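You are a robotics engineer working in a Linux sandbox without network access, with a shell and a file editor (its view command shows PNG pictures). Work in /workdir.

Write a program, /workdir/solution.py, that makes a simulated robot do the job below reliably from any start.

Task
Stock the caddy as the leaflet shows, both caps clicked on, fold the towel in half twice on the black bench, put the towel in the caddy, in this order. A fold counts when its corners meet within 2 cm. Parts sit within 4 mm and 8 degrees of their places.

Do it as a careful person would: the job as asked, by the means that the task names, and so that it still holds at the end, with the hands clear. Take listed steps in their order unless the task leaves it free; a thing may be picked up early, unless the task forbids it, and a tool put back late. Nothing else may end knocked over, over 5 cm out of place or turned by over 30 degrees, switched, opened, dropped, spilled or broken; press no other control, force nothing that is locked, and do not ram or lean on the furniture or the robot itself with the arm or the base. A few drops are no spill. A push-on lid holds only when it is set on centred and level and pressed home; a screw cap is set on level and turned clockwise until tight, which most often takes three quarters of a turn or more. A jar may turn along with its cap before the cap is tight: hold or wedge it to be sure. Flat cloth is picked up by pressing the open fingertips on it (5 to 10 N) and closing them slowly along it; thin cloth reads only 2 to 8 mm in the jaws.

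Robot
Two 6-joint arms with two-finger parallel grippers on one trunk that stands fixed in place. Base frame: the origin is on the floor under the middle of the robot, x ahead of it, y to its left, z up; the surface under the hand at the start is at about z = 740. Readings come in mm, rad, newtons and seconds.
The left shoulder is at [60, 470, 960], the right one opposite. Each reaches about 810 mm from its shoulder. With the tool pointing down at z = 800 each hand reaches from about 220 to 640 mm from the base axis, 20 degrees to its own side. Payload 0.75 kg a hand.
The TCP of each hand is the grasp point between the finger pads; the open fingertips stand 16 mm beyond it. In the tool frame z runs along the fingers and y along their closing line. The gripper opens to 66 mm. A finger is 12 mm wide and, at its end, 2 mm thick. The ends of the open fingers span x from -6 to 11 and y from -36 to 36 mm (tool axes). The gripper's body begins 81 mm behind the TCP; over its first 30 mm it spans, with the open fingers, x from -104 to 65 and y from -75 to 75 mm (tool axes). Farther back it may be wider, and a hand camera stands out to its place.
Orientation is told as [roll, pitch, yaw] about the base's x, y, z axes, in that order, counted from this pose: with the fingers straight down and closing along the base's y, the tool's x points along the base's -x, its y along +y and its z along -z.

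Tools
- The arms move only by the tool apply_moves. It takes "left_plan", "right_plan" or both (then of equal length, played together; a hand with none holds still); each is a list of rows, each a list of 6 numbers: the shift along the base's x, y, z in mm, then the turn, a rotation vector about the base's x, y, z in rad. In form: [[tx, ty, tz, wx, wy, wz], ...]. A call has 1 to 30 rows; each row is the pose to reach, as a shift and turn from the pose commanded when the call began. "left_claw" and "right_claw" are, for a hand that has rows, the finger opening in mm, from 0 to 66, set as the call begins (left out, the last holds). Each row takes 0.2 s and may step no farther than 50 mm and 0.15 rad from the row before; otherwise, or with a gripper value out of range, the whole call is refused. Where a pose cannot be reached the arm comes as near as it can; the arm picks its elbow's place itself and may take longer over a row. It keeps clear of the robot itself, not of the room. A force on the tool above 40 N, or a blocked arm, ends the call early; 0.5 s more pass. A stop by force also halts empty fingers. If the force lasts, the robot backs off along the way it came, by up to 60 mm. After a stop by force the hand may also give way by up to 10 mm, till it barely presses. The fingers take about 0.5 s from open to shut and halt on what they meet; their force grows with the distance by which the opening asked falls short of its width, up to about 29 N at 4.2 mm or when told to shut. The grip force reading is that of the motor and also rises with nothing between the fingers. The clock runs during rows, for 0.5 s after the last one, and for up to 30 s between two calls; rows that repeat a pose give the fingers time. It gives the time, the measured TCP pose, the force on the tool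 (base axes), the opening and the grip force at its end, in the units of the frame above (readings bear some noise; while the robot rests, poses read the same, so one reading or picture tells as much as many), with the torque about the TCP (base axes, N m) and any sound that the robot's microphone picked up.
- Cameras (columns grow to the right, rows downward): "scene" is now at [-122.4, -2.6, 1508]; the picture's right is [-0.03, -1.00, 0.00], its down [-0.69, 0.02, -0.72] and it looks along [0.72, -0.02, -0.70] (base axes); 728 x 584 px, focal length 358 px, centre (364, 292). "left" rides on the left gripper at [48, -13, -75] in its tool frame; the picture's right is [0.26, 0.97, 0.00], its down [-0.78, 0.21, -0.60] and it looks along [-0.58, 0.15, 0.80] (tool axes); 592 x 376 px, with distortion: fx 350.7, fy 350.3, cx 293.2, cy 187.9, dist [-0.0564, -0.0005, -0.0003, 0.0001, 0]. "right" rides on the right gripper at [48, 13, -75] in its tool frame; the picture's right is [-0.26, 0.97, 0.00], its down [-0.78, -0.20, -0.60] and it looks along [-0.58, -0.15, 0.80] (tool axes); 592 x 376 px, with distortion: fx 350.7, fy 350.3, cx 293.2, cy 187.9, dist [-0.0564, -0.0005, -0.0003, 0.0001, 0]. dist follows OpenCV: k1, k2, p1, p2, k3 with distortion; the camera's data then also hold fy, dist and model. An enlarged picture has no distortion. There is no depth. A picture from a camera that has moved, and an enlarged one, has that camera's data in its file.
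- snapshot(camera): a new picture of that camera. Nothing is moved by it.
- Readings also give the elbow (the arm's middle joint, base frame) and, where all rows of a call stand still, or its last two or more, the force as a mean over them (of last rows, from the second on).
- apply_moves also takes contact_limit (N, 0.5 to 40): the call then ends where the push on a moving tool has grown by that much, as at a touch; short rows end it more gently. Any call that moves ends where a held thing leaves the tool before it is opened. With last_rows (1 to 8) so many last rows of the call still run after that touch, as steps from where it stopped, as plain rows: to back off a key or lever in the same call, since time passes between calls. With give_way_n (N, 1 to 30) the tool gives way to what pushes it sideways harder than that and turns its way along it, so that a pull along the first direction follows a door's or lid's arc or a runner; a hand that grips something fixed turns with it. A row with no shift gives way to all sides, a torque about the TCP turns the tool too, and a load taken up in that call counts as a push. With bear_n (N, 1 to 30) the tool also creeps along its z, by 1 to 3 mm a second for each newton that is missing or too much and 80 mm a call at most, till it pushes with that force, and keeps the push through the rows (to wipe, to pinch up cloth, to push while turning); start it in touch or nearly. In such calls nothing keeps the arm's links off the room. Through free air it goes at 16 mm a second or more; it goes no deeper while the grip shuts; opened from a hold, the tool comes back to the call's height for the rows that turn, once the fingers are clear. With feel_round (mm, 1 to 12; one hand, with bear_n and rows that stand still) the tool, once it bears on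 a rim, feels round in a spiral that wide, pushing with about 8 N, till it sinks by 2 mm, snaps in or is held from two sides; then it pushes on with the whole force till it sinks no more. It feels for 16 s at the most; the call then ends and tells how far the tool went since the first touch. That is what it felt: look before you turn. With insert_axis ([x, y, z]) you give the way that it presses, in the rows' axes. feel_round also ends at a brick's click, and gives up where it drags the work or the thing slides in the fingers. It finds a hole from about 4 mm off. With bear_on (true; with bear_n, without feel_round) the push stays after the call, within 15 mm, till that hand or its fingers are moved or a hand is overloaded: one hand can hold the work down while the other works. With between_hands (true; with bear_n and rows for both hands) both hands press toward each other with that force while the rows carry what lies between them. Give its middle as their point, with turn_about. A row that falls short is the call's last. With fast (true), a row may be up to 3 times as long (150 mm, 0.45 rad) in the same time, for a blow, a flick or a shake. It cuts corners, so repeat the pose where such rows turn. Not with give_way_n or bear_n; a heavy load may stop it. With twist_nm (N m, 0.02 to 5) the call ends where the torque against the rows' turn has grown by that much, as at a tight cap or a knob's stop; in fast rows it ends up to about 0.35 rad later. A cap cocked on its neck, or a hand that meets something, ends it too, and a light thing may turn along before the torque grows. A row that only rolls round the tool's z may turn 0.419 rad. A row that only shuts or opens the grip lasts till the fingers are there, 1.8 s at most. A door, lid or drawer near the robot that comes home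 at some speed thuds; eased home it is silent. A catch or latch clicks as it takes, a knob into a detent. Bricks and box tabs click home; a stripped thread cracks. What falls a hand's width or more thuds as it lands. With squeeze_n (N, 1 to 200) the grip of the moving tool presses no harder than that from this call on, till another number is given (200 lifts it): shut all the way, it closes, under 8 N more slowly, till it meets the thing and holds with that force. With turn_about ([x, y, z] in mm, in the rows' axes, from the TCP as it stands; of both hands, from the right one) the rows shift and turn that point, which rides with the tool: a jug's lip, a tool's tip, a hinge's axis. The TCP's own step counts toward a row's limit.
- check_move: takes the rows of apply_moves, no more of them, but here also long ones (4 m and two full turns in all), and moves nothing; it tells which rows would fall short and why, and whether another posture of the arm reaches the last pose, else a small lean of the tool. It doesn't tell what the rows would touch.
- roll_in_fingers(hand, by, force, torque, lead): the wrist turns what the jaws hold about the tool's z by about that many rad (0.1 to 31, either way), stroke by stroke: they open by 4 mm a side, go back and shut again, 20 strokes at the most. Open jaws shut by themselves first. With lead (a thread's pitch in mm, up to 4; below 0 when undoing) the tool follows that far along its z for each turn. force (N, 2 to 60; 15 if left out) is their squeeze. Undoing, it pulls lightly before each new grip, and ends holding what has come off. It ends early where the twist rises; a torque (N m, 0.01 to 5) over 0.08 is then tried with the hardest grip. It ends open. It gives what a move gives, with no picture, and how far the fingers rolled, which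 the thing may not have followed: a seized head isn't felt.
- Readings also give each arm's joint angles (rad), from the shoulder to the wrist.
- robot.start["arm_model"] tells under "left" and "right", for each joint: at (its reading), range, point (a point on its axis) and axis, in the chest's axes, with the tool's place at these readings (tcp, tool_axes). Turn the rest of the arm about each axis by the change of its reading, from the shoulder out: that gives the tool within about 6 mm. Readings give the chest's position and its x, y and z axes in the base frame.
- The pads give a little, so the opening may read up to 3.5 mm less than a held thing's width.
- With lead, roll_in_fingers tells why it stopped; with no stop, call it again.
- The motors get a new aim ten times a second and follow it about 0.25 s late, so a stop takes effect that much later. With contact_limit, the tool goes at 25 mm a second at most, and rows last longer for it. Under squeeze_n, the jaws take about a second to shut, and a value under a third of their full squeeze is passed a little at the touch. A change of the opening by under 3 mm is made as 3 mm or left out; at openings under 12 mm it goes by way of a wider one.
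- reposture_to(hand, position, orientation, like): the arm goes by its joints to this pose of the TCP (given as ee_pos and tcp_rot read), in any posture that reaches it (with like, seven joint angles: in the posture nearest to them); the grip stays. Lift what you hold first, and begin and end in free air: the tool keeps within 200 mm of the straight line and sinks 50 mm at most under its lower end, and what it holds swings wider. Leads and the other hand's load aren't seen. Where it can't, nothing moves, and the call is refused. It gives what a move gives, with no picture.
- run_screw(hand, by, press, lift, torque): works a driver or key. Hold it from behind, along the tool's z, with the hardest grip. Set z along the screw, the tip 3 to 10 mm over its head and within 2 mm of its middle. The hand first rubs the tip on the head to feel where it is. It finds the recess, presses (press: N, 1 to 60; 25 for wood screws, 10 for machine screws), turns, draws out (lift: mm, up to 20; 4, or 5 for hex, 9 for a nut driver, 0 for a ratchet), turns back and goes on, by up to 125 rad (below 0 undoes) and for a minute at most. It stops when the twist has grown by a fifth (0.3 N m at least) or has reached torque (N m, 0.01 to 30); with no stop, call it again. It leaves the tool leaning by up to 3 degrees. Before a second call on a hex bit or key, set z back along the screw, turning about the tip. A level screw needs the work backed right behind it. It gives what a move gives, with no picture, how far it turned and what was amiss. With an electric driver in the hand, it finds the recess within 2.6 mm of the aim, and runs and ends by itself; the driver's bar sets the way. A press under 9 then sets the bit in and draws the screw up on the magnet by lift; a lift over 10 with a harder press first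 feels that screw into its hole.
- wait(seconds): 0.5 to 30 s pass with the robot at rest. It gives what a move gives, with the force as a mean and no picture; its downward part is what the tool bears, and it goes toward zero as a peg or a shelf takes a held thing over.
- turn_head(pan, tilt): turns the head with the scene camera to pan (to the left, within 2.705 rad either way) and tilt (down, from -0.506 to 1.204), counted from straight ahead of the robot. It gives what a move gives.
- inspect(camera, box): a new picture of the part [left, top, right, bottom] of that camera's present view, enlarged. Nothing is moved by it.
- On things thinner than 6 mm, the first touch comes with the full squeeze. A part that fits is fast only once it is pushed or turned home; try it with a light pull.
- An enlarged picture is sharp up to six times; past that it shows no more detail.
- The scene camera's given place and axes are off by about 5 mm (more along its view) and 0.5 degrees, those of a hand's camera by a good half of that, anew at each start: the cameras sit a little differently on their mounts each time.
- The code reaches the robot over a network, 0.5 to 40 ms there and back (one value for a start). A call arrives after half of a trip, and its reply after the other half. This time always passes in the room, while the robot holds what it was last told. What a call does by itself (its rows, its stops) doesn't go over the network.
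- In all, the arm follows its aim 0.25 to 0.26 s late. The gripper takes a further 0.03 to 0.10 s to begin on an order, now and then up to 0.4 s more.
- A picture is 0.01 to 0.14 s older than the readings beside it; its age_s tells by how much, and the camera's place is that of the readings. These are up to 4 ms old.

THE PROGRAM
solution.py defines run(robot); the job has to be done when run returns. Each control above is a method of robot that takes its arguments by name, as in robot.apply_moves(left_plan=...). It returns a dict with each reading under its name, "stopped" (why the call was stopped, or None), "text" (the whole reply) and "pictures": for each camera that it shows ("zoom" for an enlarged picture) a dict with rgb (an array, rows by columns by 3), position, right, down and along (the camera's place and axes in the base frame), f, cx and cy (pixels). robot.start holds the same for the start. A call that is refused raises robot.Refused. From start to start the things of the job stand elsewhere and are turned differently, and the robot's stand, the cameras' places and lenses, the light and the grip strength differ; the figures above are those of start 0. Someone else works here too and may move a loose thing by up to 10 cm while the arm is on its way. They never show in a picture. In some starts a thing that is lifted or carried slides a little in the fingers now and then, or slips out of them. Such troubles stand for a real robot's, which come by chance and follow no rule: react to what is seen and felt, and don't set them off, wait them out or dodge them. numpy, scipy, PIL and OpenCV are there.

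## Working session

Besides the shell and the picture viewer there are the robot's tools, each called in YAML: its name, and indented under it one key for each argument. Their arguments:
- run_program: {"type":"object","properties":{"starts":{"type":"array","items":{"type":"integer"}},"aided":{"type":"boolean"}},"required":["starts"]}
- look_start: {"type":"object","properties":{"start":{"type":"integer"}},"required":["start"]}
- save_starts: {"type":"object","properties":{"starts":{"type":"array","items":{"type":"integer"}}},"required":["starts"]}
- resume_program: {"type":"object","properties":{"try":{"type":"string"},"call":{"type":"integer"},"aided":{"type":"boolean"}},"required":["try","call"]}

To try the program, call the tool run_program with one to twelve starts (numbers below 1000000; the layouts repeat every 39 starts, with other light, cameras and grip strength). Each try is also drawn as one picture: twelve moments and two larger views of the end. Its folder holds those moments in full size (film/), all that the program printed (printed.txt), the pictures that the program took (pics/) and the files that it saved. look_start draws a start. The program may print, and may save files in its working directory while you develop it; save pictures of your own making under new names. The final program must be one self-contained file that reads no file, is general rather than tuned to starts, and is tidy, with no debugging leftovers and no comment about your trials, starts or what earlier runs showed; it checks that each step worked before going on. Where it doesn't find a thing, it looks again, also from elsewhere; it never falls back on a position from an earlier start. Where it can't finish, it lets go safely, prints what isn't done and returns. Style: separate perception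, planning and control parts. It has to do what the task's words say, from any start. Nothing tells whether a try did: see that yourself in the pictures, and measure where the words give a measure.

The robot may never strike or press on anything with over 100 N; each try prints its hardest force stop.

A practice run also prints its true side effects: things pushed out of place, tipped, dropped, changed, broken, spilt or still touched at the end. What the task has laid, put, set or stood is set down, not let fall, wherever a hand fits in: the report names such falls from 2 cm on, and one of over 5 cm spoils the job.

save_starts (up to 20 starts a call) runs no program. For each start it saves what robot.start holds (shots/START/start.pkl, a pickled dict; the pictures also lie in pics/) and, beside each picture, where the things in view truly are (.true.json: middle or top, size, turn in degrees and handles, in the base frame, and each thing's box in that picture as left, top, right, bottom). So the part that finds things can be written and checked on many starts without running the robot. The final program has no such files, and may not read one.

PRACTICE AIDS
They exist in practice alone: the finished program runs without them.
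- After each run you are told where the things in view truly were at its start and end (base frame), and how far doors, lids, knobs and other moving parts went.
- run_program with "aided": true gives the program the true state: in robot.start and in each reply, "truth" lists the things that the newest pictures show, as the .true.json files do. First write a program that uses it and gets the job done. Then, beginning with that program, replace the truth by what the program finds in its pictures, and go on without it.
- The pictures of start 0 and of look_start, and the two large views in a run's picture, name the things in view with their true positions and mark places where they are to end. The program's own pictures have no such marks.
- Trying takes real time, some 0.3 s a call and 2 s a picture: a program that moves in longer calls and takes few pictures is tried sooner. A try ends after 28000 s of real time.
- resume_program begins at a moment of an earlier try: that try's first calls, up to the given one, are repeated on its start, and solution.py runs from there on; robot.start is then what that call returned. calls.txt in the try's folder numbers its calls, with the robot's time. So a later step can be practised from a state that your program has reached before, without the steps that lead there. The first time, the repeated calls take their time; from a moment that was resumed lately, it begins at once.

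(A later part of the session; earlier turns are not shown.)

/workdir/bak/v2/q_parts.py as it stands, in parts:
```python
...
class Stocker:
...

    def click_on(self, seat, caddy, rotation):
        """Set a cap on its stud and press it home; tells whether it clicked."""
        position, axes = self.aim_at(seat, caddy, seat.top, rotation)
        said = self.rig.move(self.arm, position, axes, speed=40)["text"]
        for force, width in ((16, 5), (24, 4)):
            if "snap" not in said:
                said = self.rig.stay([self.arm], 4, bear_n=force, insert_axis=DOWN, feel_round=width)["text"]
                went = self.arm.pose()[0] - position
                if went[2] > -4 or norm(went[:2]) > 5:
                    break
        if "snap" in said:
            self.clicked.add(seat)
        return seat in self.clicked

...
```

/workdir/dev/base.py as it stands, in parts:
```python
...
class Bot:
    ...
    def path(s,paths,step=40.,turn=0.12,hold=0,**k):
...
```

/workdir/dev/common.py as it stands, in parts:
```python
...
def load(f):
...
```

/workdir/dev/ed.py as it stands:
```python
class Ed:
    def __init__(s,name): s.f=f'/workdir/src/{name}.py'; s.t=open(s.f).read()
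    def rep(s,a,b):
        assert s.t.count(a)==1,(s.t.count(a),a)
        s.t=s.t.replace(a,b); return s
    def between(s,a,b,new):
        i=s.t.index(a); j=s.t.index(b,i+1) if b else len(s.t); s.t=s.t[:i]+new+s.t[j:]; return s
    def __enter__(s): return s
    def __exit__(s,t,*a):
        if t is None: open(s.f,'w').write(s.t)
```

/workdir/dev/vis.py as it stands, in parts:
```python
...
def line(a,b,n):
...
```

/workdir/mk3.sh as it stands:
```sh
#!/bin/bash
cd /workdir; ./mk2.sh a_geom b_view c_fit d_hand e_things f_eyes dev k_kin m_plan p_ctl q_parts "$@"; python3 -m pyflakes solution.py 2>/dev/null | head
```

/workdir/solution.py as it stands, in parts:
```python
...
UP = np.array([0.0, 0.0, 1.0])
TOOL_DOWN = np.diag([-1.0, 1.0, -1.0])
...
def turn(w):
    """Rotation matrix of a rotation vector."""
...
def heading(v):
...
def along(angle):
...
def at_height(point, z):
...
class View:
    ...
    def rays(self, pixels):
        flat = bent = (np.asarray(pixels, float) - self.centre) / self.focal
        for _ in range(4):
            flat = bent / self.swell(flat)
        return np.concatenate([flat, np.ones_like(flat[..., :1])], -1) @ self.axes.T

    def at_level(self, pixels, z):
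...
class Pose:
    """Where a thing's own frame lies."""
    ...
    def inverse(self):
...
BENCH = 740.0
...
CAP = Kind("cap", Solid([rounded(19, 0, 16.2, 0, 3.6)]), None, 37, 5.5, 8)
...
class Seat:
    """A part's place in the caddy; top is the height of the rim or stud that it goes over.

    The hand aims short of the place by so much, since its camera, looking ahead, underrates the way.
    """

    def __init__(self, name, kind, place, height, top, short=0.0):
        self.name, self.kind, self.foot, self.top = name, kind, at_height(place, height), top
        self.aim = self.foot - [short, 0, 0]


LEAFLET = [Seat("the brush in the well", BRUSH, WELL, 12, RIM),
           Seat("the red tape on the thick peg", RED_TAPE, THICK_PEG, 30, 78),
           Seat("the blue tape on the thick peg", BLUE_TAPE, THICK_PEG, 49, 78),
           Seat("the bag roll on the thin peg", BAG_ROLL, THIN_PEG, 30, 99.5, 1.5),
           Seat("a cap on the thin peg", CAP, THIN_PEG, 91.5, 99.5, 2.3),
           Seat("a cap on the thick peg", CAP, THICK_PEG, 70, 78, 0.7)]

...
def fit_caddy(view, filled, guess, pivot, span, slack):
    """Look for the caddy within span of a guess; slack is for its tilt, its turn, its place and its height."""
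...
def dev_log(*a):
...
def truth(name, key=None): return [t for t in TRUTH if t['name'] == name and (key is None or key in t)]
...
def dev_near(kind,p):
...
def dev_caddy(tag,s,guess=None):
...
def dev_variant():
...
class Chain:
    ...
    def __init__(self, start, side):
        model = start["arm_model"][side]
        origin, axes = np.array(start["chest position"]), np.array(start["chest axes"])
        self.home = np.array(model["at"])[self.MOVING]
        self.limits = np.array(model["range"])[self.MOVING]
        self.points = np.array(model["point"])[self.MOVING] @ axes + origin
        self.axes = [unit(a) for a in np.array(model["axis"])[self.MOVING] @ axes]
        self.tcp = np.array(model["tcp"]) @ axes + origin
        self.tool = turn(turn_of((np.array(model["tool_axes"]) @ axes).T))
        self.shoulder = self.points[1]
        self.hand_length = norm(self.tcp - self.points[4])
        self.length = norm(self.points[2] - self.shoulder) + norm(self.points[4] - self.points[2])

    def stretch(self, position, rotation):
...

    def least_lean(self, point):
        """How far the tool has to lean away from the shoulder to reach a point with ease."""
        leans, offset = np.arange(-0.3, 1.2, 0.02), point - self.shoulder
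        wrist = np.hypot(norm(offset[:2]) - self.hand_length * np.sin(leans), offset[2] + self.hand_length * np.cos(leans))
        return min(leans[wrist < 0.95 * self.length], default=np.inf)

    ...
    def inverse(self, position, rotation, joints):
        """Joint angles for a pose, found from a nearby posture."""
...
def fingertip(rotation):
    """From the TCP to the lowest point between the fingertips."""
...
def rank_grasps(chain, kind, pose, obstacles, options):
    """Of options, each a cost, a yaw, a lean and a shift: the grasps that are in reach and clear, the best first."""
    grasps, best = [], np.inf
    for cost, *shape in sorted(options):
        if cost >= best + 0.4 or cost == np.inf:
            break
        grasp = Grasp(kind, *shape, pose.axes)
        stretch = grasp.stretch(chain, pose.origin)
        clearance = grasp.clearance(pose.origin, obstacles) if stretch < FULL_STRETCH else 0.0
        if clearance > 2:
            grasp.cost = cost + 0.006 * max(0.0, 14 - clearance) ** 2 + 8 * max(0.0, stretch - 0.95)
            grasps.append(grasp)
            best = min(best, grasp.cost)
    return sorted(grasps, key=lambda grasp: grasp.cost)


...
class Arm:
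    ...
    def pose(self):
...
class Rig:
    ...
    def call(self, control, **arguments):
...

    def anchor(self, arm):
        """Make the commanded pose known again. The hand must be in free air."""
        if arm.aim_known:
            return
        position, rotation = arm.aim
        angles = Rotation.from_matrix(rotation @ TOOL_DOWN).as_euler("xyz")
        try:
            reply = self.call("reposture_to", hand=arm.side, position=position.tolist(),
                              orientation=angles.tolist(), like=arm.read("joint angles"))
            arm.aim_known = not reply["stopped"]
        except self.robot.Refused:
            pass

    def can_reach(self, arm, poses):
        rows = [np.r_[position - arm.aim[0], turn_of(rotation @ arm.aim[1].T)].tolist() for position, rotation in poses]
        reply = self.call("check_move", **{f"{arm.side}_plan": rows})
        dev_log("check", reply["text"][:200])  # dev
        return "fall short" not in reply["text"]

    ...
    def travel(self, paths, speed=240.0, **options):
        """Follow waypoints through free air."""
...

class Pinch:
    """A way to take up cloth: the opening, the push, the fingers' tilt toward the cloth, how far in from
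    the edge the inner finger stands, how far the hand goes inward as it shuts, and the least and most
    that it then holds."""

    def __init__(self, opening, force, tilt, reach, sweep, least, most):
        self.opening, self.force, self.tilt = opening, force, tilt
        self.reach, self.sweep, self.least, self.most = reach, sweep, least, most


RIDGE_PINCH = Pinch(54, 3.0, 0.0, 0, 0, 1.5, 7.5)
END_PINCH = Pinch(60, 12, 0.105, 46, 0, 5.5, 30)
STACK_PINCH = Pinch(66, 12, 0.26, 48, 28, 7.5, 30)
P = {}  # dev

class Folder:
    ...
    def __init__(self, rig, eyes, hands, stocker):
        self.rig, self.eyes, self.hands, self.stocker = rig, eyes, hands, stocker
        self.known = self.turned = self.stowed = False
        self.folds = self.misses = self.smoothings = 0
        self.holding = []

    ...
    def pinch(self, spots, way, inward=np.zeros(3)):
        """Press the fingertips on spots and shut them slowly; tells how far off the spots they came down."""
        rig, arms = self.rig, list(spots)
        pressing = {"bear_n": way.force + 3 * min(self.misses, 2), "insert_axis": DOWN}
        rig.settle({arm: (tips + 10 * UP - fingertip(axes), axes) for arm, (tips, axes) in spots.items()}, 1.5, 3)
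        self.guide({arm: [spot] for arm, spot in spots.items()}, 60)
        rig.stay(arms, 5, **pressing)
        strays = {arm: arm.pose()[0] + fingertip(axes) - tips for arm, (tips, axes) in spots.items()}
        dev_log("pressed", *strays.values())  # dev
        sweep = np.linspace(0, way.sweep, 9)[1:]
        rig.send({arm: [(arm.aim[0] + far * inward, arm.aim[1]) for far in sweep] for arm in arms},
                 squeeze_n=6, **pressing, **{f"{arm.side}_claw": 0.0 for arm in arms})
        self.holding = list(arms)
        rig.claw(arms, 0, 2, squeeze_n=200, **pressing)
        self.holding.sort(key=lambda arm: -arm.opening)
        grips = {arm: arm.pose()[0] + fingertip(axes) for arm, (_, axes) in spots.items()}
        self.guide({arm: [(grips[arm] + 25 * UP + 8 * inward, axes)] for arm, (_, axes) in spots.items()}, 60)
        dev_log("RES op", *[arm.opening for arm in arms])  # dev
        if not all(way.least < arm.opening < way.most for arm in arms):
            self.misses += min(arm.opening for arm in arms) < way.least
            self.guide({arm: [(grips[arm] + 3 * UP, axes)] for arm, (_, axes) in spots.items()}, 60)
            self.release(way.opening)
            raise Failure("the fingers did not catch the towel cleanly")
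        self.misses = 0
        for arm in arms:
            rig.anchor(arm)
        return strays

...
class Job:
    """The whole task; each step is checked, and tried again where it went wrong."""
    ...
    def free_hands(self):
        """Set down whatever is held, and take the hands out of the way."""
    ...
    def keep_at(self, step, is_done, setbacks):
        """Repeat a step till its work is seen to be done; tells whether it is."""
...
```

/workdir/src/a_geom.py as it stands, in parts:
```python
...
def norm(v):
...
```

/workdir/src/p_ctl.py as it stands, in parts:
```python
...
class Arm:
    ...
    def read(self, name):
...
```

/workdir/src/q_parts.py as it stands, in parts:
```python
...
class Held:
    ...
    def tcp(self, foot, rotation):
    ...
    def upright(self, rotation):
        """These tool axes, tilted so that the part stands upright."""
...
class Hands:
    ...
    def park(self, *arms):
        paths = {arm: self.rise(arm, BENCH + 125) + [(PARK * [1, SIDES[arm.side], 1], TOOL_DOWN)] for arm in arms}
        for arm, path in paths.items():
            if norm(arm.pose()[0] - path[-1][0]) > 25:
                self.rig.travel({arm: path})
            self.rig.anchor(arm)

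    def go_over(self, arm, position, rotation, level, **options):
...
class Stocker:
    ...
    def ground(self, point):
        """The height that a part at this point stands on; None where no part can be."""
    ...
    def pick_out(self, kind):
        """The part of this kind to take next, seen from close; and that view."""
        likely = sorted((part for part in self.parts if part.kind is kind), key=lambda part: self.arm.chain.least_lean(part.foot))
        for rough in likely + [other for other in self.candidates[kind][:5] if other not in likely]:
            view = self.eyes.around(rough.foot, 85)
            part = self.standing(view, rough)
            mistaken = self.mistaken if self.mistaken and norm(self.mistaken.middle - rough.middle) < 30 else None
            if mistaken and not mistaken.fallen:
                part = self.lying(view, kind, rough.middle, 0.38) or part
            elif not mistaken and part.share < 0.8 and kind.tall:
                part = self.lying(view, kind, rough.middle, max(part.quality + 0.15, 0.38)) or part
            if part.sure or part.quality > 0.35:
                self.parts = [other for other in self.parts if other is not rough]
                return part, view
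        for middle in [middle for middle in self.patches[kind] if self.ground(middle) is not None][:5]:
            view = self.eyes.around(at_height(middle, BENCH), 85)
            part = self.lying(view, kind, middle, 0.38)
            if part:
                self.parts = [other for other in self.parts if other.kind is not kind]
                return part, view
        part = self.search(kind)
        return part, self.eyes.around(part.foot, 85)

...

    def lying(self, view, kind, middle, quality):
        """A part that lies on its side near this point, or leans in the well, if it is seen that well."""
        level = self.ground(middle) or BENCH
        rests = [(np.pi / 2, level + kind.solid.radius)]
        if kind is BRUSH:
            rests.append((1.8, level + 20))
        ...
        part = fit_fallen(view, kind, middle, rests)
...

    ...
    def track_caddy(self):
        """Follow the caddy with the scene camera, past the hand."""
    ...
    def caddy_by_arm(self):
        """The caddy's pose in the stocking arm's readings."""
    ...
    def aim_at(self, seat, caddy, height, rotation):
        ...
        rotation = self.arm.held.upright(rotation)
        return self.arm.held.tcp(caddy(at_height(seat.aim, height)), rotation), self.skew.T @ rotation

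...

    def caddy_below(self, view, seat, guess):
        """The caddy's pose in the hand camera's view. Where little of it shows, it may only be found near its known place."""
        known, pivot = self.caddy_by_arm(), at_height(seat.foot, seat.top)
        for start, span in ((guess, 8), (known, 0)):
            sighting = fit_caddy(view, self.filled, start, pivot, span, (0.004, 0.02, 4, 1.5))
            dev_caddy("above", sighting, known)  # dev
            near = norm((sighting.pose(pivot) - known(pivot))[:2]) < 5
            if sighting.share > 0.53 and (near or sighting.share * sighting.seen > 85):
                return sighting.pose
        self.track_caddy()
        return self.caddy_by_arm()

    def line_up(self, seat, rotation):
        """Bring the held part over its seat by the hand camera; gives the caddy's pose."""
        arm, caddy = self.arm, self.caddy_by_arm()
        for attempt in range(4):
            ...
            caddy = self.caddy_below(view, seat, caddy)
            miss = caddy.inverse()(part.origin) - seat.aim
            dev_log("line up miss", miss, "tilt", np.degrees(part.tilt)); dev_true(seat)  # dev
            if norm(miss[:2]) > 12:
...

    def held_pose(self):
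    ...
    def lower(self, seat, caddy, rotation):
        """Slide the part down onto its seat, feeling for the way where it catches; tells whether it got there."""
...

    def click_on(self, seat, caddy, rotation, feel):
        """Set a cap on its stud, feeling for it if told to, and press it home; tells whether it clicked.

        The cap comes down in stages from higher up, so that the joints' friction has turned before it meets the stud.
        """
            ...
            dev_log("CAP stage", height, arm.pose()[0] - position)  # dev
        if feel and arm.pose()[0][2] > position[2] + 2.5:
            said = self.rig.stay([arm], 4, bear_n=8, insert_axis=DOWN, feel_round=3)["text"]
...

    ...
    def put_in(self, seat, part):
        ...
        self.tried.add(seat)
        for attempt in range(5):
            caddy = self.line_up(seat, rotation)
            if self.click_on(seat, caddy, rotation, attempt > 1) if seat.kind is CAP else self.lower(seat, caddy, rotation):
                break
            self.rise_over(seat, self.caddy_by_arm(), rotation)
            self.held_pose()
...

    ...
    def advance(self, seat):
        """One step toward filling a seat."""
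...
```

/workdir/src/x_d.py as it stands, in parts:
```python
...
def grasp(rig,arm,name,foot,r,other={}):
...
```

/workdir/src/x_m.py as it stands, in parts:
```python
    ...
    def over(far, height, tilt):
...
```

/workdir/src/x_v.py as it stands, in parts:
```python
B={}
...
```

```bash
cd /workdir && cat > dev/cap4.py <<'P'
import glob,re,ast,sys,numpy as np
V=lambda l,k=0: np.array(ast.literal_eval(re.findall(r'(\[[-\d., ]*\])',l)[k]))
np.set_printoptions(formatter={'float':lambda x:f'{x:4.1f}'})
rows=[]
for f in sorted(sum([glob.glob(f'/workdir/runs/{n}*/log.txt') for n in sys.argv[1:]],[])):
    L=open(f).read().split('\n'); fresh=False
    for i,l in enumerate(L):
        if l.startswith('grasp right'): kind=l.split()[2]; lean=float(l.split('lean ')[1].split()[0]); fresh=True
        if l.startswith('line up miss') and fresh and kind=='cap' and L[i+1].startswith('true'):
            fresh=False
            m=V(l); p0=V([x for x in L[i-12:i] if x.startswith(' #')][-1]); tm=V(L[i+1]); ab=[x for x in L[i-4:i] if x.startswith('above')]
            rows.append((p0[2]>858,lean,p0[0],*(m-tm),len(ab)))
R=np.array(rows,float)
for thin in (1,0):
    for lo,hi in ((400,545),(545,595),(595,645),(645,700)):
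        a=R[(R[:,0]==thin)&(R[:,2]>lo)&(R[:,2]<=hi)]
        if len(a): print('thin' if thin else 'thick',lo,hi,len(a),'lean',a[:,1].mean().round(2),'est-true',np.median(a[:,3:6],0),'sd',a[:,3:6].std(0))
    for lo,hi in ((-1,0.03),(0.03,0.13),(0.13,0.25),(0.25,1)):
        a=R[(R[:,0]==thin)&(R[:,1]>lo)&(R[:,1]<=hi)]
        if len(a): print('   lean',lo,hi,len(a),'est-true',np.median(a[:,3:6],0),'sd',a[:,3:6].std(0))
P
python3 dev/cap4.py 06 07; python3 dev/mont.py 3 500 runs/077_start2018/p/{096_left,099_zoom,104_zoom,106_left}.png
```

```text
thin 400 545 9 lean 0.0 est-true [ 1.5 -0.0 -0.2] sd [ 1.0  1.0  0.9]
thin 545 595 20 lean 0.0 est-true [ 0.5  0.4  0.2] sd [ 0.9  0.8  0.7]
thin 595 645 24 lean 0.09 est-true [ 1.2  0.4 -0.1] sd [ 0.8  0.8  0.8]
thin 645 700 14 lean 0.34 est-true [-0.9  0.6  0.5] sd [ 0.6  0.8  0.4]
   lean -1 0.03 29 est-true [ 1.0  0.5  0.1] sd [ 1.1  0.9  0.7]
   lean 0.03 0.13 22 est-true [ 1.2  0.4 -0.1] sd [ 0.8  0.8  0.8]
   lean 0.13 0.25 2 est-true [-0.1  0.3  0.8] sd [ 0.5  0.6  0.3]
   lean 0.25 1 14 est-true [-0.9  0.6  0.5] sd [ 0.6  0.8  0.4]
thick 400 545 8 lean 0.0 est-true [ 0.2  0.2  0.5] sd [ 0.5  1.0  1.1]
thick 545 595 18 lean 0.0 est-true [ 0.4 -0.1  0.8] sd [ 0.5  0.6  0.8]
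thick 595 645 23 lean 0.11 est-true [ 0.6  0.1  0.4] sd [ 0.8  0.9  0.9]
thick 645 700 10 lean 0.34 est-true [-0.2 -0.2  0.9] sd [ 0.8  0.9  1.2]
   lean -1 0.03 26 est-true [ 0.4 -0.1  0.8] sd [ 0.5  0.7  0.9]
   lean 0.03 0.13 19 est-true [ 0.6  0.1  0.3] sd [ 0.7  1.0  0.9]
   lean 0.13 0.25 3 est-true [ 0.0  0.6  0.7] sd [ 1.1  0.0  0.6]
   lean 0.25 1 11 est-true [-0.1  0.0  0.9] sd [ 0.8  0.9  1.2]
```

View /workdir/tmp/m.png

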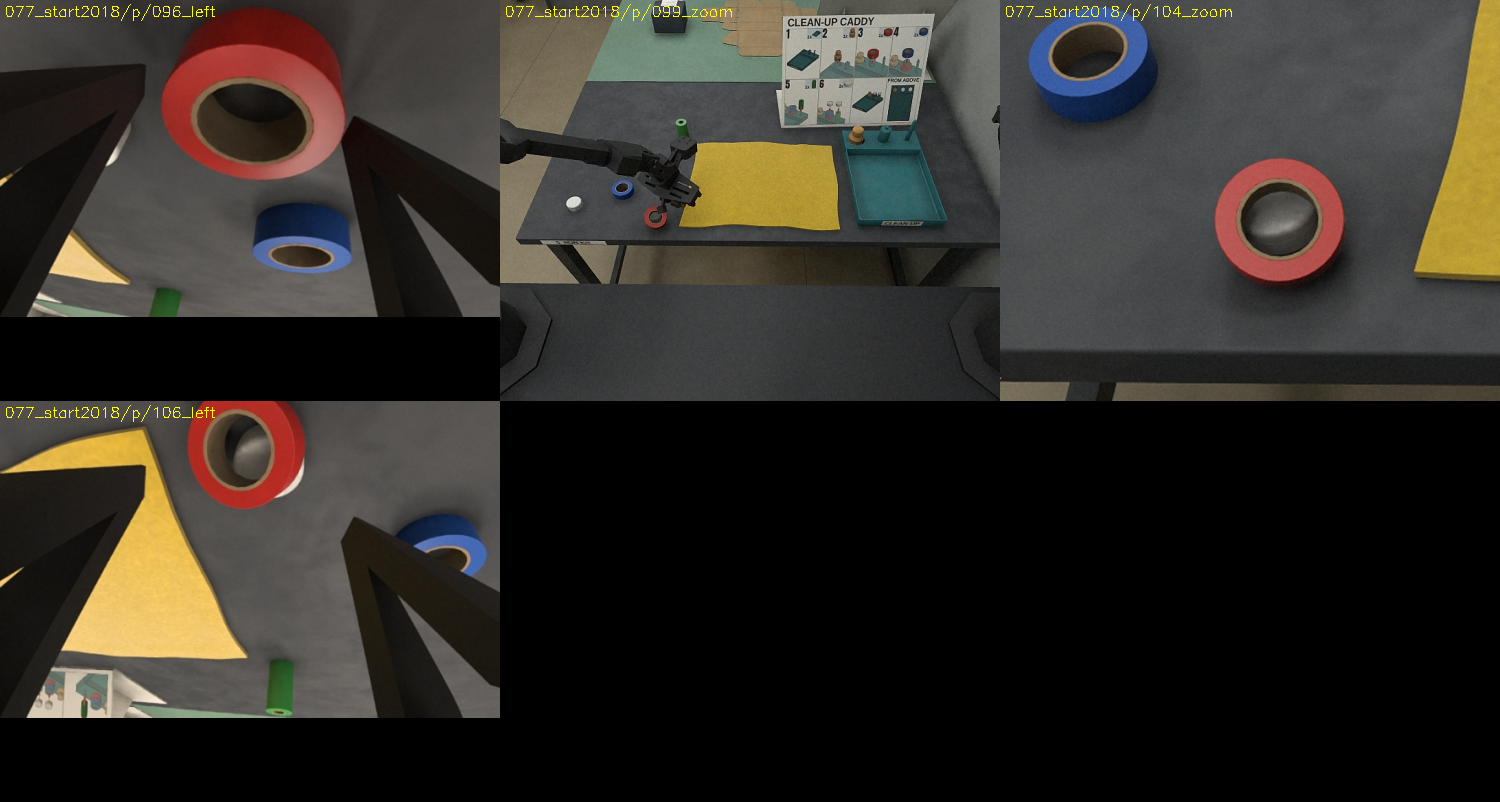

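```bash
cd /workdir && sed -n 119,191p src/m_plan.py; cat src/x_t.py src/x_n.py; grep -n "^ # 9[6-9] \|^ # 10[0-2] " runs/077_start2018/log.txt | cut -c1-200; grep -n "^9[6-9]\|^10[0-2]" runs/077_start2018/calls.txt | cut -c1-120
```

```text
def plan_side_grasps(chain, kind, pose, obstacles, leans):
    """Grasps of a fallen part, with one of these leans for when it stands again."""
    options = []
    for lean in leans:
        for yaw in np.radians(np.arange(0, 360, 6)):
            _, closing, fingers = (pose.axes @ tool_axes(yaw, lean)).T
            tilt, swing = np.arccos(-fingers[2]), wrap(heading(closing) - np.pi / 2 - chain.outward(pose.origin))
            if tilt < 1.1 and abs(swing) < 2.2:
                cost = tilt ** 2 + lean ** 2 + 1.5 * abs(closing[2]) + 0.2 * abs(swing)
                options += [(cost + 0.02 * shift, yaw, lean, -np.sign(lean) * shift) for shift in (0, 4, 8)]
    return rank_grasps(chain, kind, pose, obstacles, options)


def plan_standing(arm, kind, spots, obstacles):
    """For each lean at which the arm can stand a part on one of these spots: that spot, and the tool's axes."""
    places = {}
    for lean in np.arange(-16, 19) * 0.06:
        for spot in spots:
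            options = [(abs(swing), arm.chain.outward(spot) + swing, lean, 0.0) for swing in np.arange(-4, 5) * 0.45]
            grasps = [grasp for grasp in rank_grasps(arm.chain, kind, Pose(spot), obstacles, options) if grasp.cost < 2]
            if grasps:
                places[lean] = spot, grasps[0].rotation
                break
    return places


class Relay:
    """The spots on the towel where one hand can leave a part for the other."""

    def __init__(self, giver, taker, towel, obstacles):
        spots = [spot for spot in towel.middle + grid(200, 200, 0, step=12.0) if towel.depth(spot) > 50]
        self.spots = [spot for spot in spots if spot[0] > STAND_FRONT + 90
                      and obstacles.clearance(spot + edge_ring(20 * UP, 45, 10)[:, :3]) > 18]
        if not self.spots:
            raise Failure("there is no room on the towel to pass a part on")
        self.leans = np.array([[arm.chain.least_lean(arm.offset(spot) + 10 * UP) for spot in self.spots]
                               for arm in (giver, taker)]).clip(-1, 2)

    def costs(self, lean):
        giving, taking = self.leans
        return 10 * np.maximum(giving - lean, 0) + 1.3 * np.maximum(taking, 0) + 0.05 * np.maximum(giving - lean, taking)

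    def cost(self, lean):
        return float(self.costs(lean).min())

    def spot(self, lean):
        return self.spots[int(np.argmin(self.costs(lean)))]

    def handy(self):
        """A few spots, ever nearer to the giver."""
        return [self.spot(lean) for lean in (1.0, 0.2, 0.0, -0.3)]


def plan_carry(kind, start, goal, obstacles):
    """The lowest level at which a part's foot gets from one place to another, even if it slides in the jaws.

    start and goal each give the part's foot and the tool's Pose.
    """
    (foot, tool), (end, end_tool) = start, goal
    hand = tool(hand_points(kind.width)) - foot
    swing = turn_of(end_tool.axes @ tool.axes.T)
    part = part_points(kind, (6 - kind.slide) * UP)
    for level in np.arange(max(foot[2], end[2]) + 18, BENCH + 140, 6.0):
        shares = np.linspace(0, 1, 2 + int(norm(end - foot) / 15))
        feet = [at_height(foot + share * (end - foot), level) for share in shares]
        if all(obstacles.clearance(np.vstack([part, hand @ turn(share * swing).T]) + at) > 10
               for at, share in zip(feet, shares)):
            return level
    return BENCH + 140


def tip_over(job, kind, rng):
    st,rig,hands=job.stocker,job.rig,job.hands
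    st.survey(); part,_=st.pick_out(kind)
    if part.fallen: return
    arm=min(rig.arms.values(),key=lambda a:a.chain.least_lean(part.foot)+rng.uniform(0,0.3))
    g=hands.grip(arm,part,st.planner(arm,kind,lambda l:0.0,st.towel),BENCH+125)
    obs=st.obstacles()
    for _ in range(2000):
        goal=vec(rng.uniform(300,640),rng.uniform(-480,330),BENCH); lv=st.ground(goal)
        lean=min(g.lean+0.95,1.15) if g.lean<0.4 else g.lean-0.9
        r=tool_axes(arm.chain.outward(goal)+rng.uniform(-1.9,1.9),lean)
        if lv is None or lv>BENCH+20: continue
        goal[2]=lv+22; tcp=arm.held.tcp(goal,r)
        if arm.chain.stretch(tcp+40*UP,r)<0.95 and norm((goal-arm.chain.shoulder)[:2])>330 and obs.clearance(hand_points(60)@r.T+tcp)>10 and obs.clearance(goal+edge_ring(-10*UP,45,12)[:,:3])>5: break
    p,a=arm.pose(); rig.travel({arm:[(at_height(p,900),a),(at_height(tcp,900),r),(tcp,r)]},200); rig.claw([arm],66,2); arm.held=None
    rig.travel({arm:[(tcp-60*r[:,2]+30*UP,r)]},150); hands.park(arm)
def run(robot):
    dev_variant()
    job=Job(robot); rig,st=job.rig,job.stocker
    job.prepare(); st.inspect(); rng=np.random.default_rng(int(abs(st.towel.middle[0]*1000)))
    for kind in P.get('kinds',[BAG_ROLL,BRUSH,BAG_ROLL,BRUSH]):
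        try:
            tip_over(job,kind,rng)
        except job.troubles as e: dev_log('RES tipfail',str(e)[:40]); job.free_hands()
        for k in range(4):
            try:
                st.survey(); T=truth(NAMES[kind.name],'centre')
                dev_log('RES',kind.name[:3],*([int(x) for x in (*T[0]['centre'],T[0]['tilt'])] if T else ()))
                if T and T[0]['tilt']<10: break
                if k==3: break
                part,_=st.pick_out(kind)
                if not part.fallen: dev_log('RES NOTFALLEN',rig.calls); break
                st.stand_up(part)
            except job.troubles as e: dev_log('RES FAIL',rig.calls,str(e)[:50]); job.free_hands()
def run(robot):
    dev_variant()
    job=Job(robot); st=job.stocker
    job.keep_at(job.prepare, lambda: job.folder.known, 2)
    for seat in LEAFLET[:1]:
        job.keep_at(lambda: st.advance(seat), lambda: seat in st.filled, 5)
    job.free_hands()
142: # 97 100.7 apply L [387.2, 309.0, 767.2] F [-0.9, 0.4, -0.1] op 51.5 {'left_claw': 0.0, 'squeeze_n': 200} 
145: # 98 103.2 apply L [405.0, 157.8, 800.5] F [1.7, -2.0, -0.1] op 0.0  ['stopped in row 7 (left hand): the held thing left the tool; the commanded pose is now the measured one']
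148: # 100 106.7 apply L [343.4, 476.0, 1037.1] F [0.2, -0.2, -5.3] op 0.0  
149: # 101 107.5 repos L [343.0, 479.5, 1036.5] F [2.2, -1.0, 4.3] op 0.0 {'hand': 'left'} 
96:96 99.2 s snapshot
97:97 100.7 s apply_moves
98:98 103.2 s apply_moves
99:99 103.2 s inspect
100:100 106.7 s apply_moves
101:101 107.5 s reposture_to
102:102 107.5 s inspect
```

```bash
cd /workdir && cat > dev/cap5.py <<'P'
import glob,re,ast,sys,numpy as np
V=lambda l,k=0: np.array(ast.literal_eval(re.findall(r'(\[[-\d., ]*\])',l)[k]))
Q=lambda l:[float(x) for x in l.split(' q ')[1].split(' d ')[0].split()]
np.set_printoptions(formatter={'float':lambda x:f'{x:4.1f}'})
rows=[];B=[]
for f in sorted(sum([glob.glob(f'/workdir/runs/{n}*/log.txt') for n in sys.argv[1:]],[])):
    L=open(f).read().split('\n')
    for i,l in enumerate(L):
        if l.startswith('grasp right'): kind=l.split()[2]; lean=float(l.split('lean ')[1].split()[0]); fresh=True
        if l.startswith('line up miss') and L[i+1].startswith('true'):
            m=V(l); tm=V(L[i+1]); j=max(k for k in range(i-14,i) if L[k].startswith('held')); ab=[x for x in L[j:i] if x.startswith('above')]
            if fresh: B.append((kind,lean,*(m-tm)[:2])); fresh=False
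            if len(ab)==2:
                fell=any(x.startswith('track') for x in L[j:i]); used=np.zeros(3) if fell else V(ab[1],1)
                ef=(m-tm+used-V(ab[0],1))[:2]; en=(m-tm+used-V(ab[1],1))[:2]; ek=(m-tm+used)[:2]
                rows.append((*Q(ab[0]),*Q(ab[1]),*[np.linalg.norm(e) for e in (ef,en,ek)],fell))
R=np.array(rows); print(len(R))
def rule(name,take):
    cur=np.where(R[:,9]>0,R[:,8],R[:,7]); e=np.where(take,R[:,6],cur); print(name,take.sum(),'mean',e.mean().round(2),'>3.5:',(e>3.5).sum(),'>6',(e>6).sum(),'worse',(take&(R[:,6]>cur+2)).sum(),'better',(take&(R[:,6]<cur-2)).sum())
rule('now',R[:,0]>9)
for s in (0.5,0.55,0.6,0.7):
    for dc in (0.1,0.2,0.3): rule(f'share>{s} dc>{dc}',(R[:,0]>s)&(R[:,1]>R[:,4]+dc))
for k in ('brush','red','blue','bag','cap'):
    for lo,hi in ((-1,0.2),(0.2,1)):
        a=np.array([b[2:] for b in B if b[0]==k and lo<b[1]<=hi])
        if len(a): print(k,lo,len(a),np.median(a,0),a.std(0))
P
python3 dev/cap5.py 068 069 07
```

```text
345
now 0 mean 16.29 >3.5: 317 >6 281 worse 0 better 0
share>0.5 dc>0.1 184 mean 13.92 >3.5: 213 >6 179 worse 9 better 152
share>0.5 dc>0.2 154 mean 14.21 >3.5: 218 >6 186 worse 6 better 130
share>0.5 dc>0.3 89 mean 14.89 >3.5: 247 >6 210 worse 2 better 82
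share>0.55 dc>0.1 143 mean 14.31 >3.5: 217 >6 193 worse 3 better 120
share>0.55 dc>0.2 135 mean 14.4 >3.5: 221 >6 194 worse 3 better 114
share>0.55 dc>0.3 86 mean 14.9 >3.5: 247 >6 212 worse 1 better 80
share>0.6 dc>0.1 137 mean 14.4 >3.5: 217 >6 197 worse 3 better 115
share>0.6 dc>0.2 130 mean 14.49 >3.5: 221 >6 198 worse 3 better 109
share>0.6 dc>0.3 85 mean 14.92 >3.5: 247 >6 213 worse 1 better 79
share>0.7 dc>0.1 122 mean 14.65 >3.5: 226 >6 205 worse 3 better 102
share>0.7 dc>0.2 120 mean 14.66 >3.5: 228 >6 205 worse 3 better 100
share>0.7 dc>0.3 82 mean 14.98 >3.5: 250 >6 216 worse 1 better 76
brush -1 38 [ 1.1 -0.1] [ 0.5  0.4]
brush 0.2 12 [-0.4 -3.6] [ 0.6  3.4]
red -1 40 [-0.8 -0.2] [ 0.7  0.9]
red 0.2 8 [-1.6  1.6] [ 0.9  0.8]
blue -1 40 [-0.8  0.1] [ 0.8  0.6]
blue 0.2 9 [-1.3  1.5] [ 0.7  0.9]
bag -1 40 [-1.0  0.5] [ 0.8  1.0]
bag 0.2 8 [-1.3  1.4] [ 1.5  1.7]
cap -1 78 [ 0.9  0.1] [ 0.9  0.8]
cap 0.2 24 [-0.7  0.5] [ 0.8  0.9]
```

```bash
cd /workdir && mkdir -p bak/v3 && cp src/*.py bak/v3/ && python3 - <<'P'
import sys; sys.path.insert(0,'dev')
from ed import Ed
with Ed('e_things') as e:
    e.between('''    """A part's place in the caddy; top is''','LEAFLET = [','''    """A part's place in the caddy; top is the height of the rim or stud that it goes over."""

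    def __init__(self, name, kind, place, height, top, short=0.0):
        self.name, self.kind, self.foot = name, kind, at_height(place, height)
        self.top, self.short = top, short

    def aim(self, rotation):
        """Where a hand with these axes aims: short of the place, since its camera underrates the way ahead."""
        return self.foot - [self.short + 6 * max(0.0, rotation[0, 2] - 0.1), 0, 0]


''')
    e.rep('THICK_PEG, 70, 78, 0.7)','THICK_PEG, 70, 78, 1.0)')
with Ed('k_kin') as e:
    e.rep('''        self.length = norm(self.points[2] - self.shoulder) + norm(self.points[4] - self.points[2])
''','''        self.upper_arm, self.forearm = norm(self.points[2] - self.shoulder), norm(self.points[4] - self.points[2])
        self.length = self.upper_arm + self.forearm
''')
    e.rep('''    def least_lean(self, point):''','''    def wrist_bend(self, position, rotation):
        """How far the tool points down from the forearm's line. A straight wrist may flip over."""
        way = position - self.hand_length * rotation[:, 2] - self.shoulder
        cosine = (way @ way + self.forearm ** 2 - self.upper_arm ** 2) / (2 * norm(way) * self.forearm)
        forearm_pitch = np.arctan2(-way[2], norm(way[:2])) + np.arccos(min(cosine, 1.0))
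        return np.arctan2(-rotation[2, 2], rotation[:, 2] @ along(heading(way))) - forearm_pitch

    def least_lean(self, point):''')
with Ed('m_plan') as e:
    e.rep('''            grasp.cost = cost + 0.006 * max(0.0, 14 - clearance) ** 2 + 8 * max(0.0, stretch - 0.95)
''','''            bend = chain.wrist_bend(grasp.tcp(pose.origin), grasp.rotation)
            grasp.cost = (cost + 0.006 * max(0.0, 14 - clearance) ** 2 + 8 * max(0.0, stretch - 0.95)
                          + 4 * np.clip(0.3 - bend, 0, 0.3))
''')
with Ed('p_ctl') as e:
    e.between('    def anchor(self, arm):','    def can_reach','''    def anchor(self, arm, unflip=False):
        """Make the commanded pose known again, and turn a flipped wrist back if told to. The hand must be in free air."""
        joints = list(arm.read("joint angles"))
        if unflip and joints[5] < 0:
            joints[4:] = 0.0, -joints[5], joints[0]
        elif arm.aim_known:
            return
        position, rotation = arm.aim
        angles = Rotation.from_matrix(rotation @ TOOL_DOWN).as_euler("xyz")
        try:
            reply = self.call("reposture_to", hand=arm.side, position=position.tolist(),
                              orientation=angles.tolist(), like=joints)
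            arm.aim_known = not reply["stopped"]
        except self.robot.Refused:
            dev_log("RES REFUSED", joints)  # dev
            pass

''')
with Ed('q_parts') as e:
    e.rep('''                self.rig.travel({arm: path})
            self.rig.anchor(arm)
''','''                self.rig.travel({arm: path})
            self.rig.anchor(arm, unflip=True)
''')
    e.rep('caddy(at_height(seat.aim, height))','caddy(at_height(seat.aim(rotation), height))')
    e.rep('caddy.inverse()(part.origin) - seat.aim\n','caddy.inverse()(part.origin) - seat.aim(arm.held.upright(rotation))\n')
    e.between('    def caddy_below(self','    def line_up(self','''    def caddy_below(self, view, seat, guess):
        """The caddy's pose in the hand camera's view. Far from its known place, it has to show well."""
        known, pivot = self.caddy_by_arm(), at_height(seat.foot, seat.top)
        wide, close = (fit_caddy(view, self.filled, start, pivot, span, (0.004, 0.02, 4, 1.5))
                       for start, span in ((guess, 8), (known, 0)))
        for sighting in (wide, close):
            dev_caddy("above", sighting, known)  # dev
            near = norm((sighting.pose(pivot) - known(pivot))[:2]) < 5
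            clear = sighting.share * sighting.seen > 85 or sighting.contrast > close.contrast + 0.1
            if sighting.share > 0.53 and (near or clear):
                return sighting.pose
        self.track_caddy()
        return self.caddy_by_arm()

''')
    e.rep('''    def click_on(self, seat, caddy, rotation, feel):
        """Set a cap on its stud, feeling for it if told to, and press it home; tells whether it clicked.
''','''    def click_on(self, seat, caddy, rotation):
        """Set a cap on its stud, feeling for it where it catches, and press it home; tells whether it clicked.
''')
    e.rep('if feel and arm.pose()[0][2] > position[2] + 2.5:','if arm.pose()[0][2] > position[2] + 2.2 and self.held_pose().tilt < 0.09:')
    e.rep('''        for attempt in range(5):
            caddy = self.line_up(seat, rotation)
            if self.click_on(seat, caddy, rotation, attempt > 1) if seat.kind is CAP else self.lower(seat, caddy, rotation):
                break
''','''        for _ in range(4):
            if (self.click_on if seat.kind is CAP else self.lower)(seat, self.line_up(seat, rotation), rotation):
                break
''')
    e.rep('part = self.lying(view, kind, rough.middle, 0.38) or part','part = self.lying(view, kind, rough.middle, 0.38, propped=True) or part')
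    e.rep('part = self.lying(view, kind, middle, 0.38)\n','part = self.lying(view, kind, middle, 0.38, propped=True)\n')
    e.rep('''    def lying(self, view, kind, middle, quality):
        """A part that lies on its side near this point, or leans in the well, if it is seen that well."""
        level = self.ground(middle) or BENCH
        rests = [(np.pi / 2, level + kind.solid.radius)]
''','''    def lying(self, view, kind, middle, quality, propped=False):
        """A part near this point that lies on its side, leans in the well or is propped on something, if seen that well."""
        level, solid = self.ground(middle) or BENCH, kind.solid
        rests = [(tilt, level + solid.radius * np.sin(tilt) + solid.height / 2 * np.cos(tilt))
                 for tilt in [np.pi / 2] + [0.35, 0.55, 0.8, 1.05, 1.3] * propped]
''')
with Ed('r_cloth') as e:
    e.between('class Pinch:','P = {}','''class Pinch:
    """A way to take up cloth: the opening, the push, the fingers' tilt toward the cloth, how far in from
    the edge the inner finger stands, and how far the hand goes inward as it shuts. Shut, the fingers hold
    no more than shut_most unless the cloth has bunched; lifted, they hold between least and most."""

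    def __init__(self, opening, force, tilt, reach, sweep, shut_most, least, most):
        self.opening, self.force, self.tilt, self.reach, self.sweep = opening, force, tilt, reach, sweep
        self.shut_most, self.least, self.most = shut_most, least, most


RIDGE_PINCH = Pinch(54, 3.0, 0.0, 0, 0, 9.5, 1.5, 7.5)
END_PINCH = Pinch(60, 12, 0.105, 46, 0, 30, 5.5, 8.5)
STACK_PINCH = Pinch(66, 12, 0.26, 48, 28, 30, 7.5, 30)
''')
    e.rep('''        grips = {arm: arm.pose()[0] + fingertip(axes) for arm, (_, axes) in spots.items()}
''','''        bunched = self.holding[0].opening > way.shut_most
        grips = {arm: arm.pose()[0] + fingertip(axes) for arm, (_, axes) in spots.items()}
''')
    e.rep('''        if not all(way.least < arm.opening < way.most for arm in arms):
            self.misses += min(arm.opening for arm in arms) < way.least
''','''        missed = min(arm.opening for arm in arms) < way.least
        bunched = bunched or max(arm.opening for arm in arms) > way.most
        if missed or bunched and self.bunches < 2:
            self.misses, self.bunches = self.misses + missed, self.bunches + bunched
''')
    e.rep('        self.misses = 0\n        for arm','        self.misses = self.bunches = 0\n        for arm')
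    e.rep('self.folds = self.misses = self.smoothings = 0','self.folds = self.misses = self.bunches = self.smoothings = 0')
P
cat > src/x_r.py <<'P'
def run(robot):
    dev_variant()
    job=Job(robot); st=job.stocker; rig=job.rig
    rig.call('snapshot',camera='scene'); t=truth('caddy','top')
    if t:
        Pc=Pose(at_height(t[0]['top'],740),turn(np.radians(t[0]['yaw']+90)*UP))
        for seat in LEAFLET:
            f,_=dev_near(seat.kind,Pc(seat.foot))
            if f is not None and norm(f-Pc(seat.foot))<6: st.filled.append(seat)
    else: st.filled=LEAFLET[:P.get('filled',1)]
    job.keep_at(job.prepare, lambda: job.folder.known, 2)
    for seat in [s for s in LEAFLET if s not in st.filled][:P.get('seats',1)]:
        if not job.keep_at(lambda: st.advance(seat), lambda: seat in st.filled, 5): break
    job.free_hands()
P
cat > tmp/t.py <<'P'
import sys,json,glob,pickle; sys.path.insert(0,'dev')
import numpy as np
g={}; exec(open('solution.py').read(),g)
st=pickle.load(open(sorted(glob.glob('shots/*/start.pkl'))[0],'rb'))
from scipy.spatial.transform import Rotation as R
for f in sorted(glob.glob('runs/077_start2018/p/*.json'))[::9]:
    r=json.load(open(f))['readings']
    for s in ('left','right'):
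        c=g['Chain'](st,s); rot=R.from_euler('xyz',r[s+'_tcp_rot']).as_matrix()@g['TOOL_DOWN']
        print(s,round(c.wrist_bend(np.array(r[s+'_ee_pos']),rot),2),r[s+'_joint angles'][4:6],end=' | ')
    print()
P
./mk3.sh r_cloth x_v s_job x_r; python3 tmp/t.py; grep -n "\.aim\b" src/q_parts.py
```

```text
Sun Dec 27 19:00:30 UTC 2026
left 1.34 [-0.002, 1.34] | right 1.46 [0.003, 1.464] | 
left 0.78 [-0.005, 0.78] | right 1.45 [0.0, 1.454] | 
left 1.45 [0.0, 1.45] | right 0.56 [0.003, 0.565] | 
left 1.45 [-0.002, 1.452] | right 0.83 [0.065, 0.834] | 
left 0.4 [-0.009, 0.396] | right 1.45 [-0.002, 1.45] | 
left 1.45 [-0.002, 1.452] | right 1.45 [-0.002, 1.449] | 
left 0.5 [-0.005, 0.506] | right 1.45 [-0.002, 1.449] | 
left 0.51 [-0.002, 0.513] | right 1.45 [-0.002, 1.449] | 
458:        return self.arm.held.tcp(caddy(at_height(seat.aim(rotation), height)), rotation), self.skew.T @ rotation
493:            miss = caddy.inverse()(part.origin) - seat.aim(arm.held.upright(rotation))
```

resume_program:
  try: "077_start2018"
  call: 102
  aided: true

```text
start 2018: the program ran to its end; ended at 229 s after 108 calls; force stops 0; side effects: none; picture: runs/078_start2018/film.png
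truly, at the start (base frame, mm): round brush middle [705.0, 365.0, 768.0], turned -7.0 degrees; red tape roll middle [392.0, 317.0, 749.0], turned -15.0 degrees; blue tape roll middle [491.0, 342.0, 749.0], turned 130.0 degrees; waste bag roll middle [706.0, 205.0, 770.0], turned 45.0 degrees; peg cap middle [445.0, 459.0, 748.0], turned -48.0 degrees; peg cap middle [409.0, 246.0, 748.0], turned 16.0 degrees; towel middle [528.0, -31.0, 743.0], its own corners [[379.0, 180.0, 743.0], [374.0, -222.0, 743.0], [670.0, -236.0, 743.0], [676.0, 166.0, 743.0]], 100% lying open; black bench top [664.0, -30.0, 740.0], turned 0.0 degrees; caddy top [510.0, -375.0, 744.0], turned -90.0 degrees; caddy middle [548.0, -375.0, 790.0], turned -90.0 degrees
truly, at the end (base frame, mm): round brush middle [673.0, -301.0, 780.0], turned -86.0 degrees; red tape roll middle [673.0, -379.0, 779.0], turned 135.0 degrees; blue tape roll middle [491.0, 342.0, 749.0], turned 130.0 degrees; waste bag roll middle [706.0, 205.0, 770.0], turned 45.0 degrees; peg cap middle [445.0, 459.0, 748.0], turned -48.0 degrees; peg cap middle [412.0, 243.0, 748.0], turned 17.0 degrees; towel middle [528.0, -31.0, 743.0], its own corners [[379.0, 180.0, 743.0], [374.0, -222.0, 743.0], [670.0, -236.0, 743.0], [676.0, 166.0, 743.0]], 100% lying open; black bench top [664.0, -30.0, 740.0], turned 0.0 degrees; caddy top [510.0, -375.0, 744.0], turned -90.0 degrees; caddy middle [548.0, -375.0, 790.0], turned -90.0 degrees
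Setback: a move was cut short (stopped in row 3 (left hand): the held thing left the tool; the commanded pose is now the measured one)
Setback: the red tape is not where it was
```

```bash
cd /workdir && grep -v "^ #\|^settled\|^scene caddy\|^check" runs/078_start2018/log.txt | cut -c1-200 | head -50; grep "left the tool" runs/078_start2018/log.txt | cut -c1-200
```

```text
VARIANT 0
RES
survey blue tape [505.1, 340.0, 740.0] 0.82 cap [459.6, 456.9, 740.0] 0.87 cap [321.1, 390.7, 740.0] 0.22 bag roll [718.1, 201.6, 740.0] 0.67 red tape [415.2, 239.9, 740.0] 0.58
mount left None
balance left 98 [0.97, 1.0, 1.03]
mount right [-0.87, 1.66, 3.01]
balance right 268 [1.01, 0.99, 1.01]
survey blue tape [504.9, 340.0, 740.0] 0.84 cap [459.6, 457.0, 740.0] 0.86 cap [311.6, 491.7, 740.0] 0.15 bag roll [719.1, 201.8, 740.0] 0.57 red tape [411.3, 238.2, 740.0] 0.57
hand caddy [509.7, -365.0, 745.9] yaw 0.5 tilt 5.4 q 0.85 0.97 257 d [-5.92, 9.63, 4.08] true [510.0, -375.0, 744.0] -90.0
skew [-5.4, -0.47, -0.91] caddy [511.0, -376.9, 744.2]
scene red tape [412.4, 238.7, 740.0] d [1.08, 0.51, 0.0] q 0.48 0.72 96 tilt 0.2 ERR [19.36, 1.72, -11.5] 27
scene, loose red tape [409.4, 237.4, 748.8] d [-1.88, -0.79, 8.76] q 0.77 0.92 96 tilt 17.1 ERR [16.39, 0.42, -2.74] 27
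fallen red tape [403.8, 234.8, 762.1] axis [-0.43, -0.17, 0.89] q 0.84 1.0 96 true [393.0, 237.0, 761.0] 27
grasp left red tape [407.8, 236.4, 753.7] yaw 0.31 lean -0.24 shift 0.0
mount left [4.03, -1.23, -3.89]
sight red tape [401.1, 233.2, 755.9] d [-6.71, -3.28, 2.25] q 1.0 1.0 70 tilt 28.1 ERR [8.12, -3.83, 4.44] 27
sight red tape [399.1, 231.7, 755.7] d [-1.92, -1.5, -0.19] q 0.99 1.0 84 tilt 28.1 ERR [6.13, -5.33, 4.21] 27
sight red tape [396.4, 230.3, 754.4] d [-2.63, -1.44, -1.27] q 0.99 1.0 94 tilt 28.5 ERR [3.42, -6.75, 2.91] 27
miss [-2.27, -0.58, -1.71]
stand at [455.0, 52.9, 746.0] [0.21, 0.12, -0.97]
RES FAIL 28 a move was cut short (stopped in row 3 (left hand): the held thing lef
PICF 30
survey blue tape [504.9, 340.0, 740.0] 0.8 cap [459.6, 457.0, 740.0] 0.86 cap [322.2, 392.2, 740.0] 0.21 bag roll [718.2, 201.6, 740.0] 0.67 red tape [406.3, 238.6, 740.0] 0.64
scene red tape [407.1, 238.6, 740.0] d [0.79, 0.02, 0.0] q 0.49 0.72 96 tilt 0.1 ERR [19.07, 1.61, -10.5] 25
scene, loose red tape [403.3, 236.2, 749.9] d [-3.0, -2.37, 9.95] q 0.8 0.92 96 tilt 15.7 ERR [15.29, -0.78, -0.55] 25
grasp left red tape [407.1, 238.6, 740.0] yaw -0.59 lean 0.24 shift 0.0
sight red tape [393.5, 233.6, 744.6] d [-13.61, -5.02, 4.59] q 0.44 0.61 64 tilt 0.8 ERR [5.46, -3.42, -5.9] 25
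sight red tape [392.9, 233.8, 744.5] d [-1.05, 2.05, 4.48] q 0.47 0.55 64 tilt 0.8 ERR [4.93, -3.2, -5.97] 25
RES FAIL 37 the red tape is not where it was
PICF 39
survey blue tape [504.9, 339.9, 740.0] 0.82 cap [459.6, 456.9, 740.0] 0.84 cap [322.3, 393.4, 740.0] 0.22 bag roll [718.8, 201.7, 740.0] 0.65 red tape [406.5, 238.6, 740.0] 0.65
scene red tape [407.0, 238.6, 740.0] d [0.54, -0.04, 0.0] q 0.45 0.72 96 tilt 0.2 ERR [19.02, 1.57, -10.49] 25
scene, loose red tape [404.4, 236.7, 748.3] d [-2.13, -1.86, 8.33] q 0.8 0.92 96 tilt 15.4 ERR [16.35, -0.25, -2.16] 25
fallen red tape [401.2, 235.9, 758.2] axis [-0.36, -0.1, 0.93] q 0.9 1.0 96 true [388.0, 237.0, 760.0] 25
grasp left red tape [404.6, 236.8, 749.3] yaw 0.21 lean -0.18 shift 0.0
sight red tape [395.1, 234.0, 754.2] d [-9.46, -2.83, 4.89] q 0.99 1.0 68 tilt 22.6 ERR [7.14, -3.0, 3.72] 25
sight red tape [392.2, 231.5, 753.7] d [-2.82, -2.42, 0.69] q 0.98 1.0 86 tilt 24.8 ERR [4.24, -5.48, 3.21] 25
sight red tape [392.1, 230.9, 754.1] d [0.17, -0.52, 0.57] q 0.98 1.0 96 tilt 24.8 ERR [4.11, -6.08, 3.64] 25
sight red tape [391.3, 230.5, 753.6] d [-0.47, -0.41, -0.43] q 0.98 1.0 92 tilt 25.9 ERR [3.35, -6.55, 3.08] 25
miss [-1.14, 0.89, -0.87]
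stand at [454.9, 52.7, 746.0] [0.15, 0.09, -0.98]
carry at 55.8
held red tape [0.1, 0.8, 23.4] d [-0.35, 0.75, 0.09] dax [4.66, -0.11, 1.03] q 1.0 1.0 83 true [453.0, 60.0, 792.5] 10
drop from red tape [[454.0, 60.0, 756.5], 10] over 0.8 []
let go red tape [455.9, 52.3, 746.5] d [0.16, 0.1, -11.42] q 0.96 0.98 96 tilt 3.4 ERR [2.85, -5.69, 0.99] 0
survey blue tape [505.0, 340.1, 740.0] 0.79 cap [459.6, 457.0, 740.0] 0.85 cap [424.0, 241.4, 740.0] 0.85 bag roll [719.0, 201.6, 740.0] 0.62 red tape [463.0, 56.9, 746.0] 0.78
scene red tape [462.5, 57.0, 746.0] d [-0.48, 0.12, 0.0] q 0.99 0.92 96 tilt 0.2 ERR [9.51, -0.99, 0.5] 0
grasp right red tape [462.5, 57.0, 746.0] yaw 0.92 lean 0.44 shift 0.0
sight red tape [450.3, 59.1, 752.0] d [-8.37, 3.73, 2.73] q 1.0 0.89 79 tilt 3.0 ERR [-2.71, 1.14, 6.5] 0
sight red tape [452.0, 56.5, 751.0] d [0.19, 1.19, 0.16] q 1.0 0.89 96 tilt 3.2 ERR [-0.98, -1.53, 5.53] 0
 # 28 146.7 apply L [393.8, 226.1, 804.1] F [1.3, -2.2, -0.1] op 0.0  ['stopped in row 3 (left hand): the held thing left the tool; the commanded pose is now the measured one']
```

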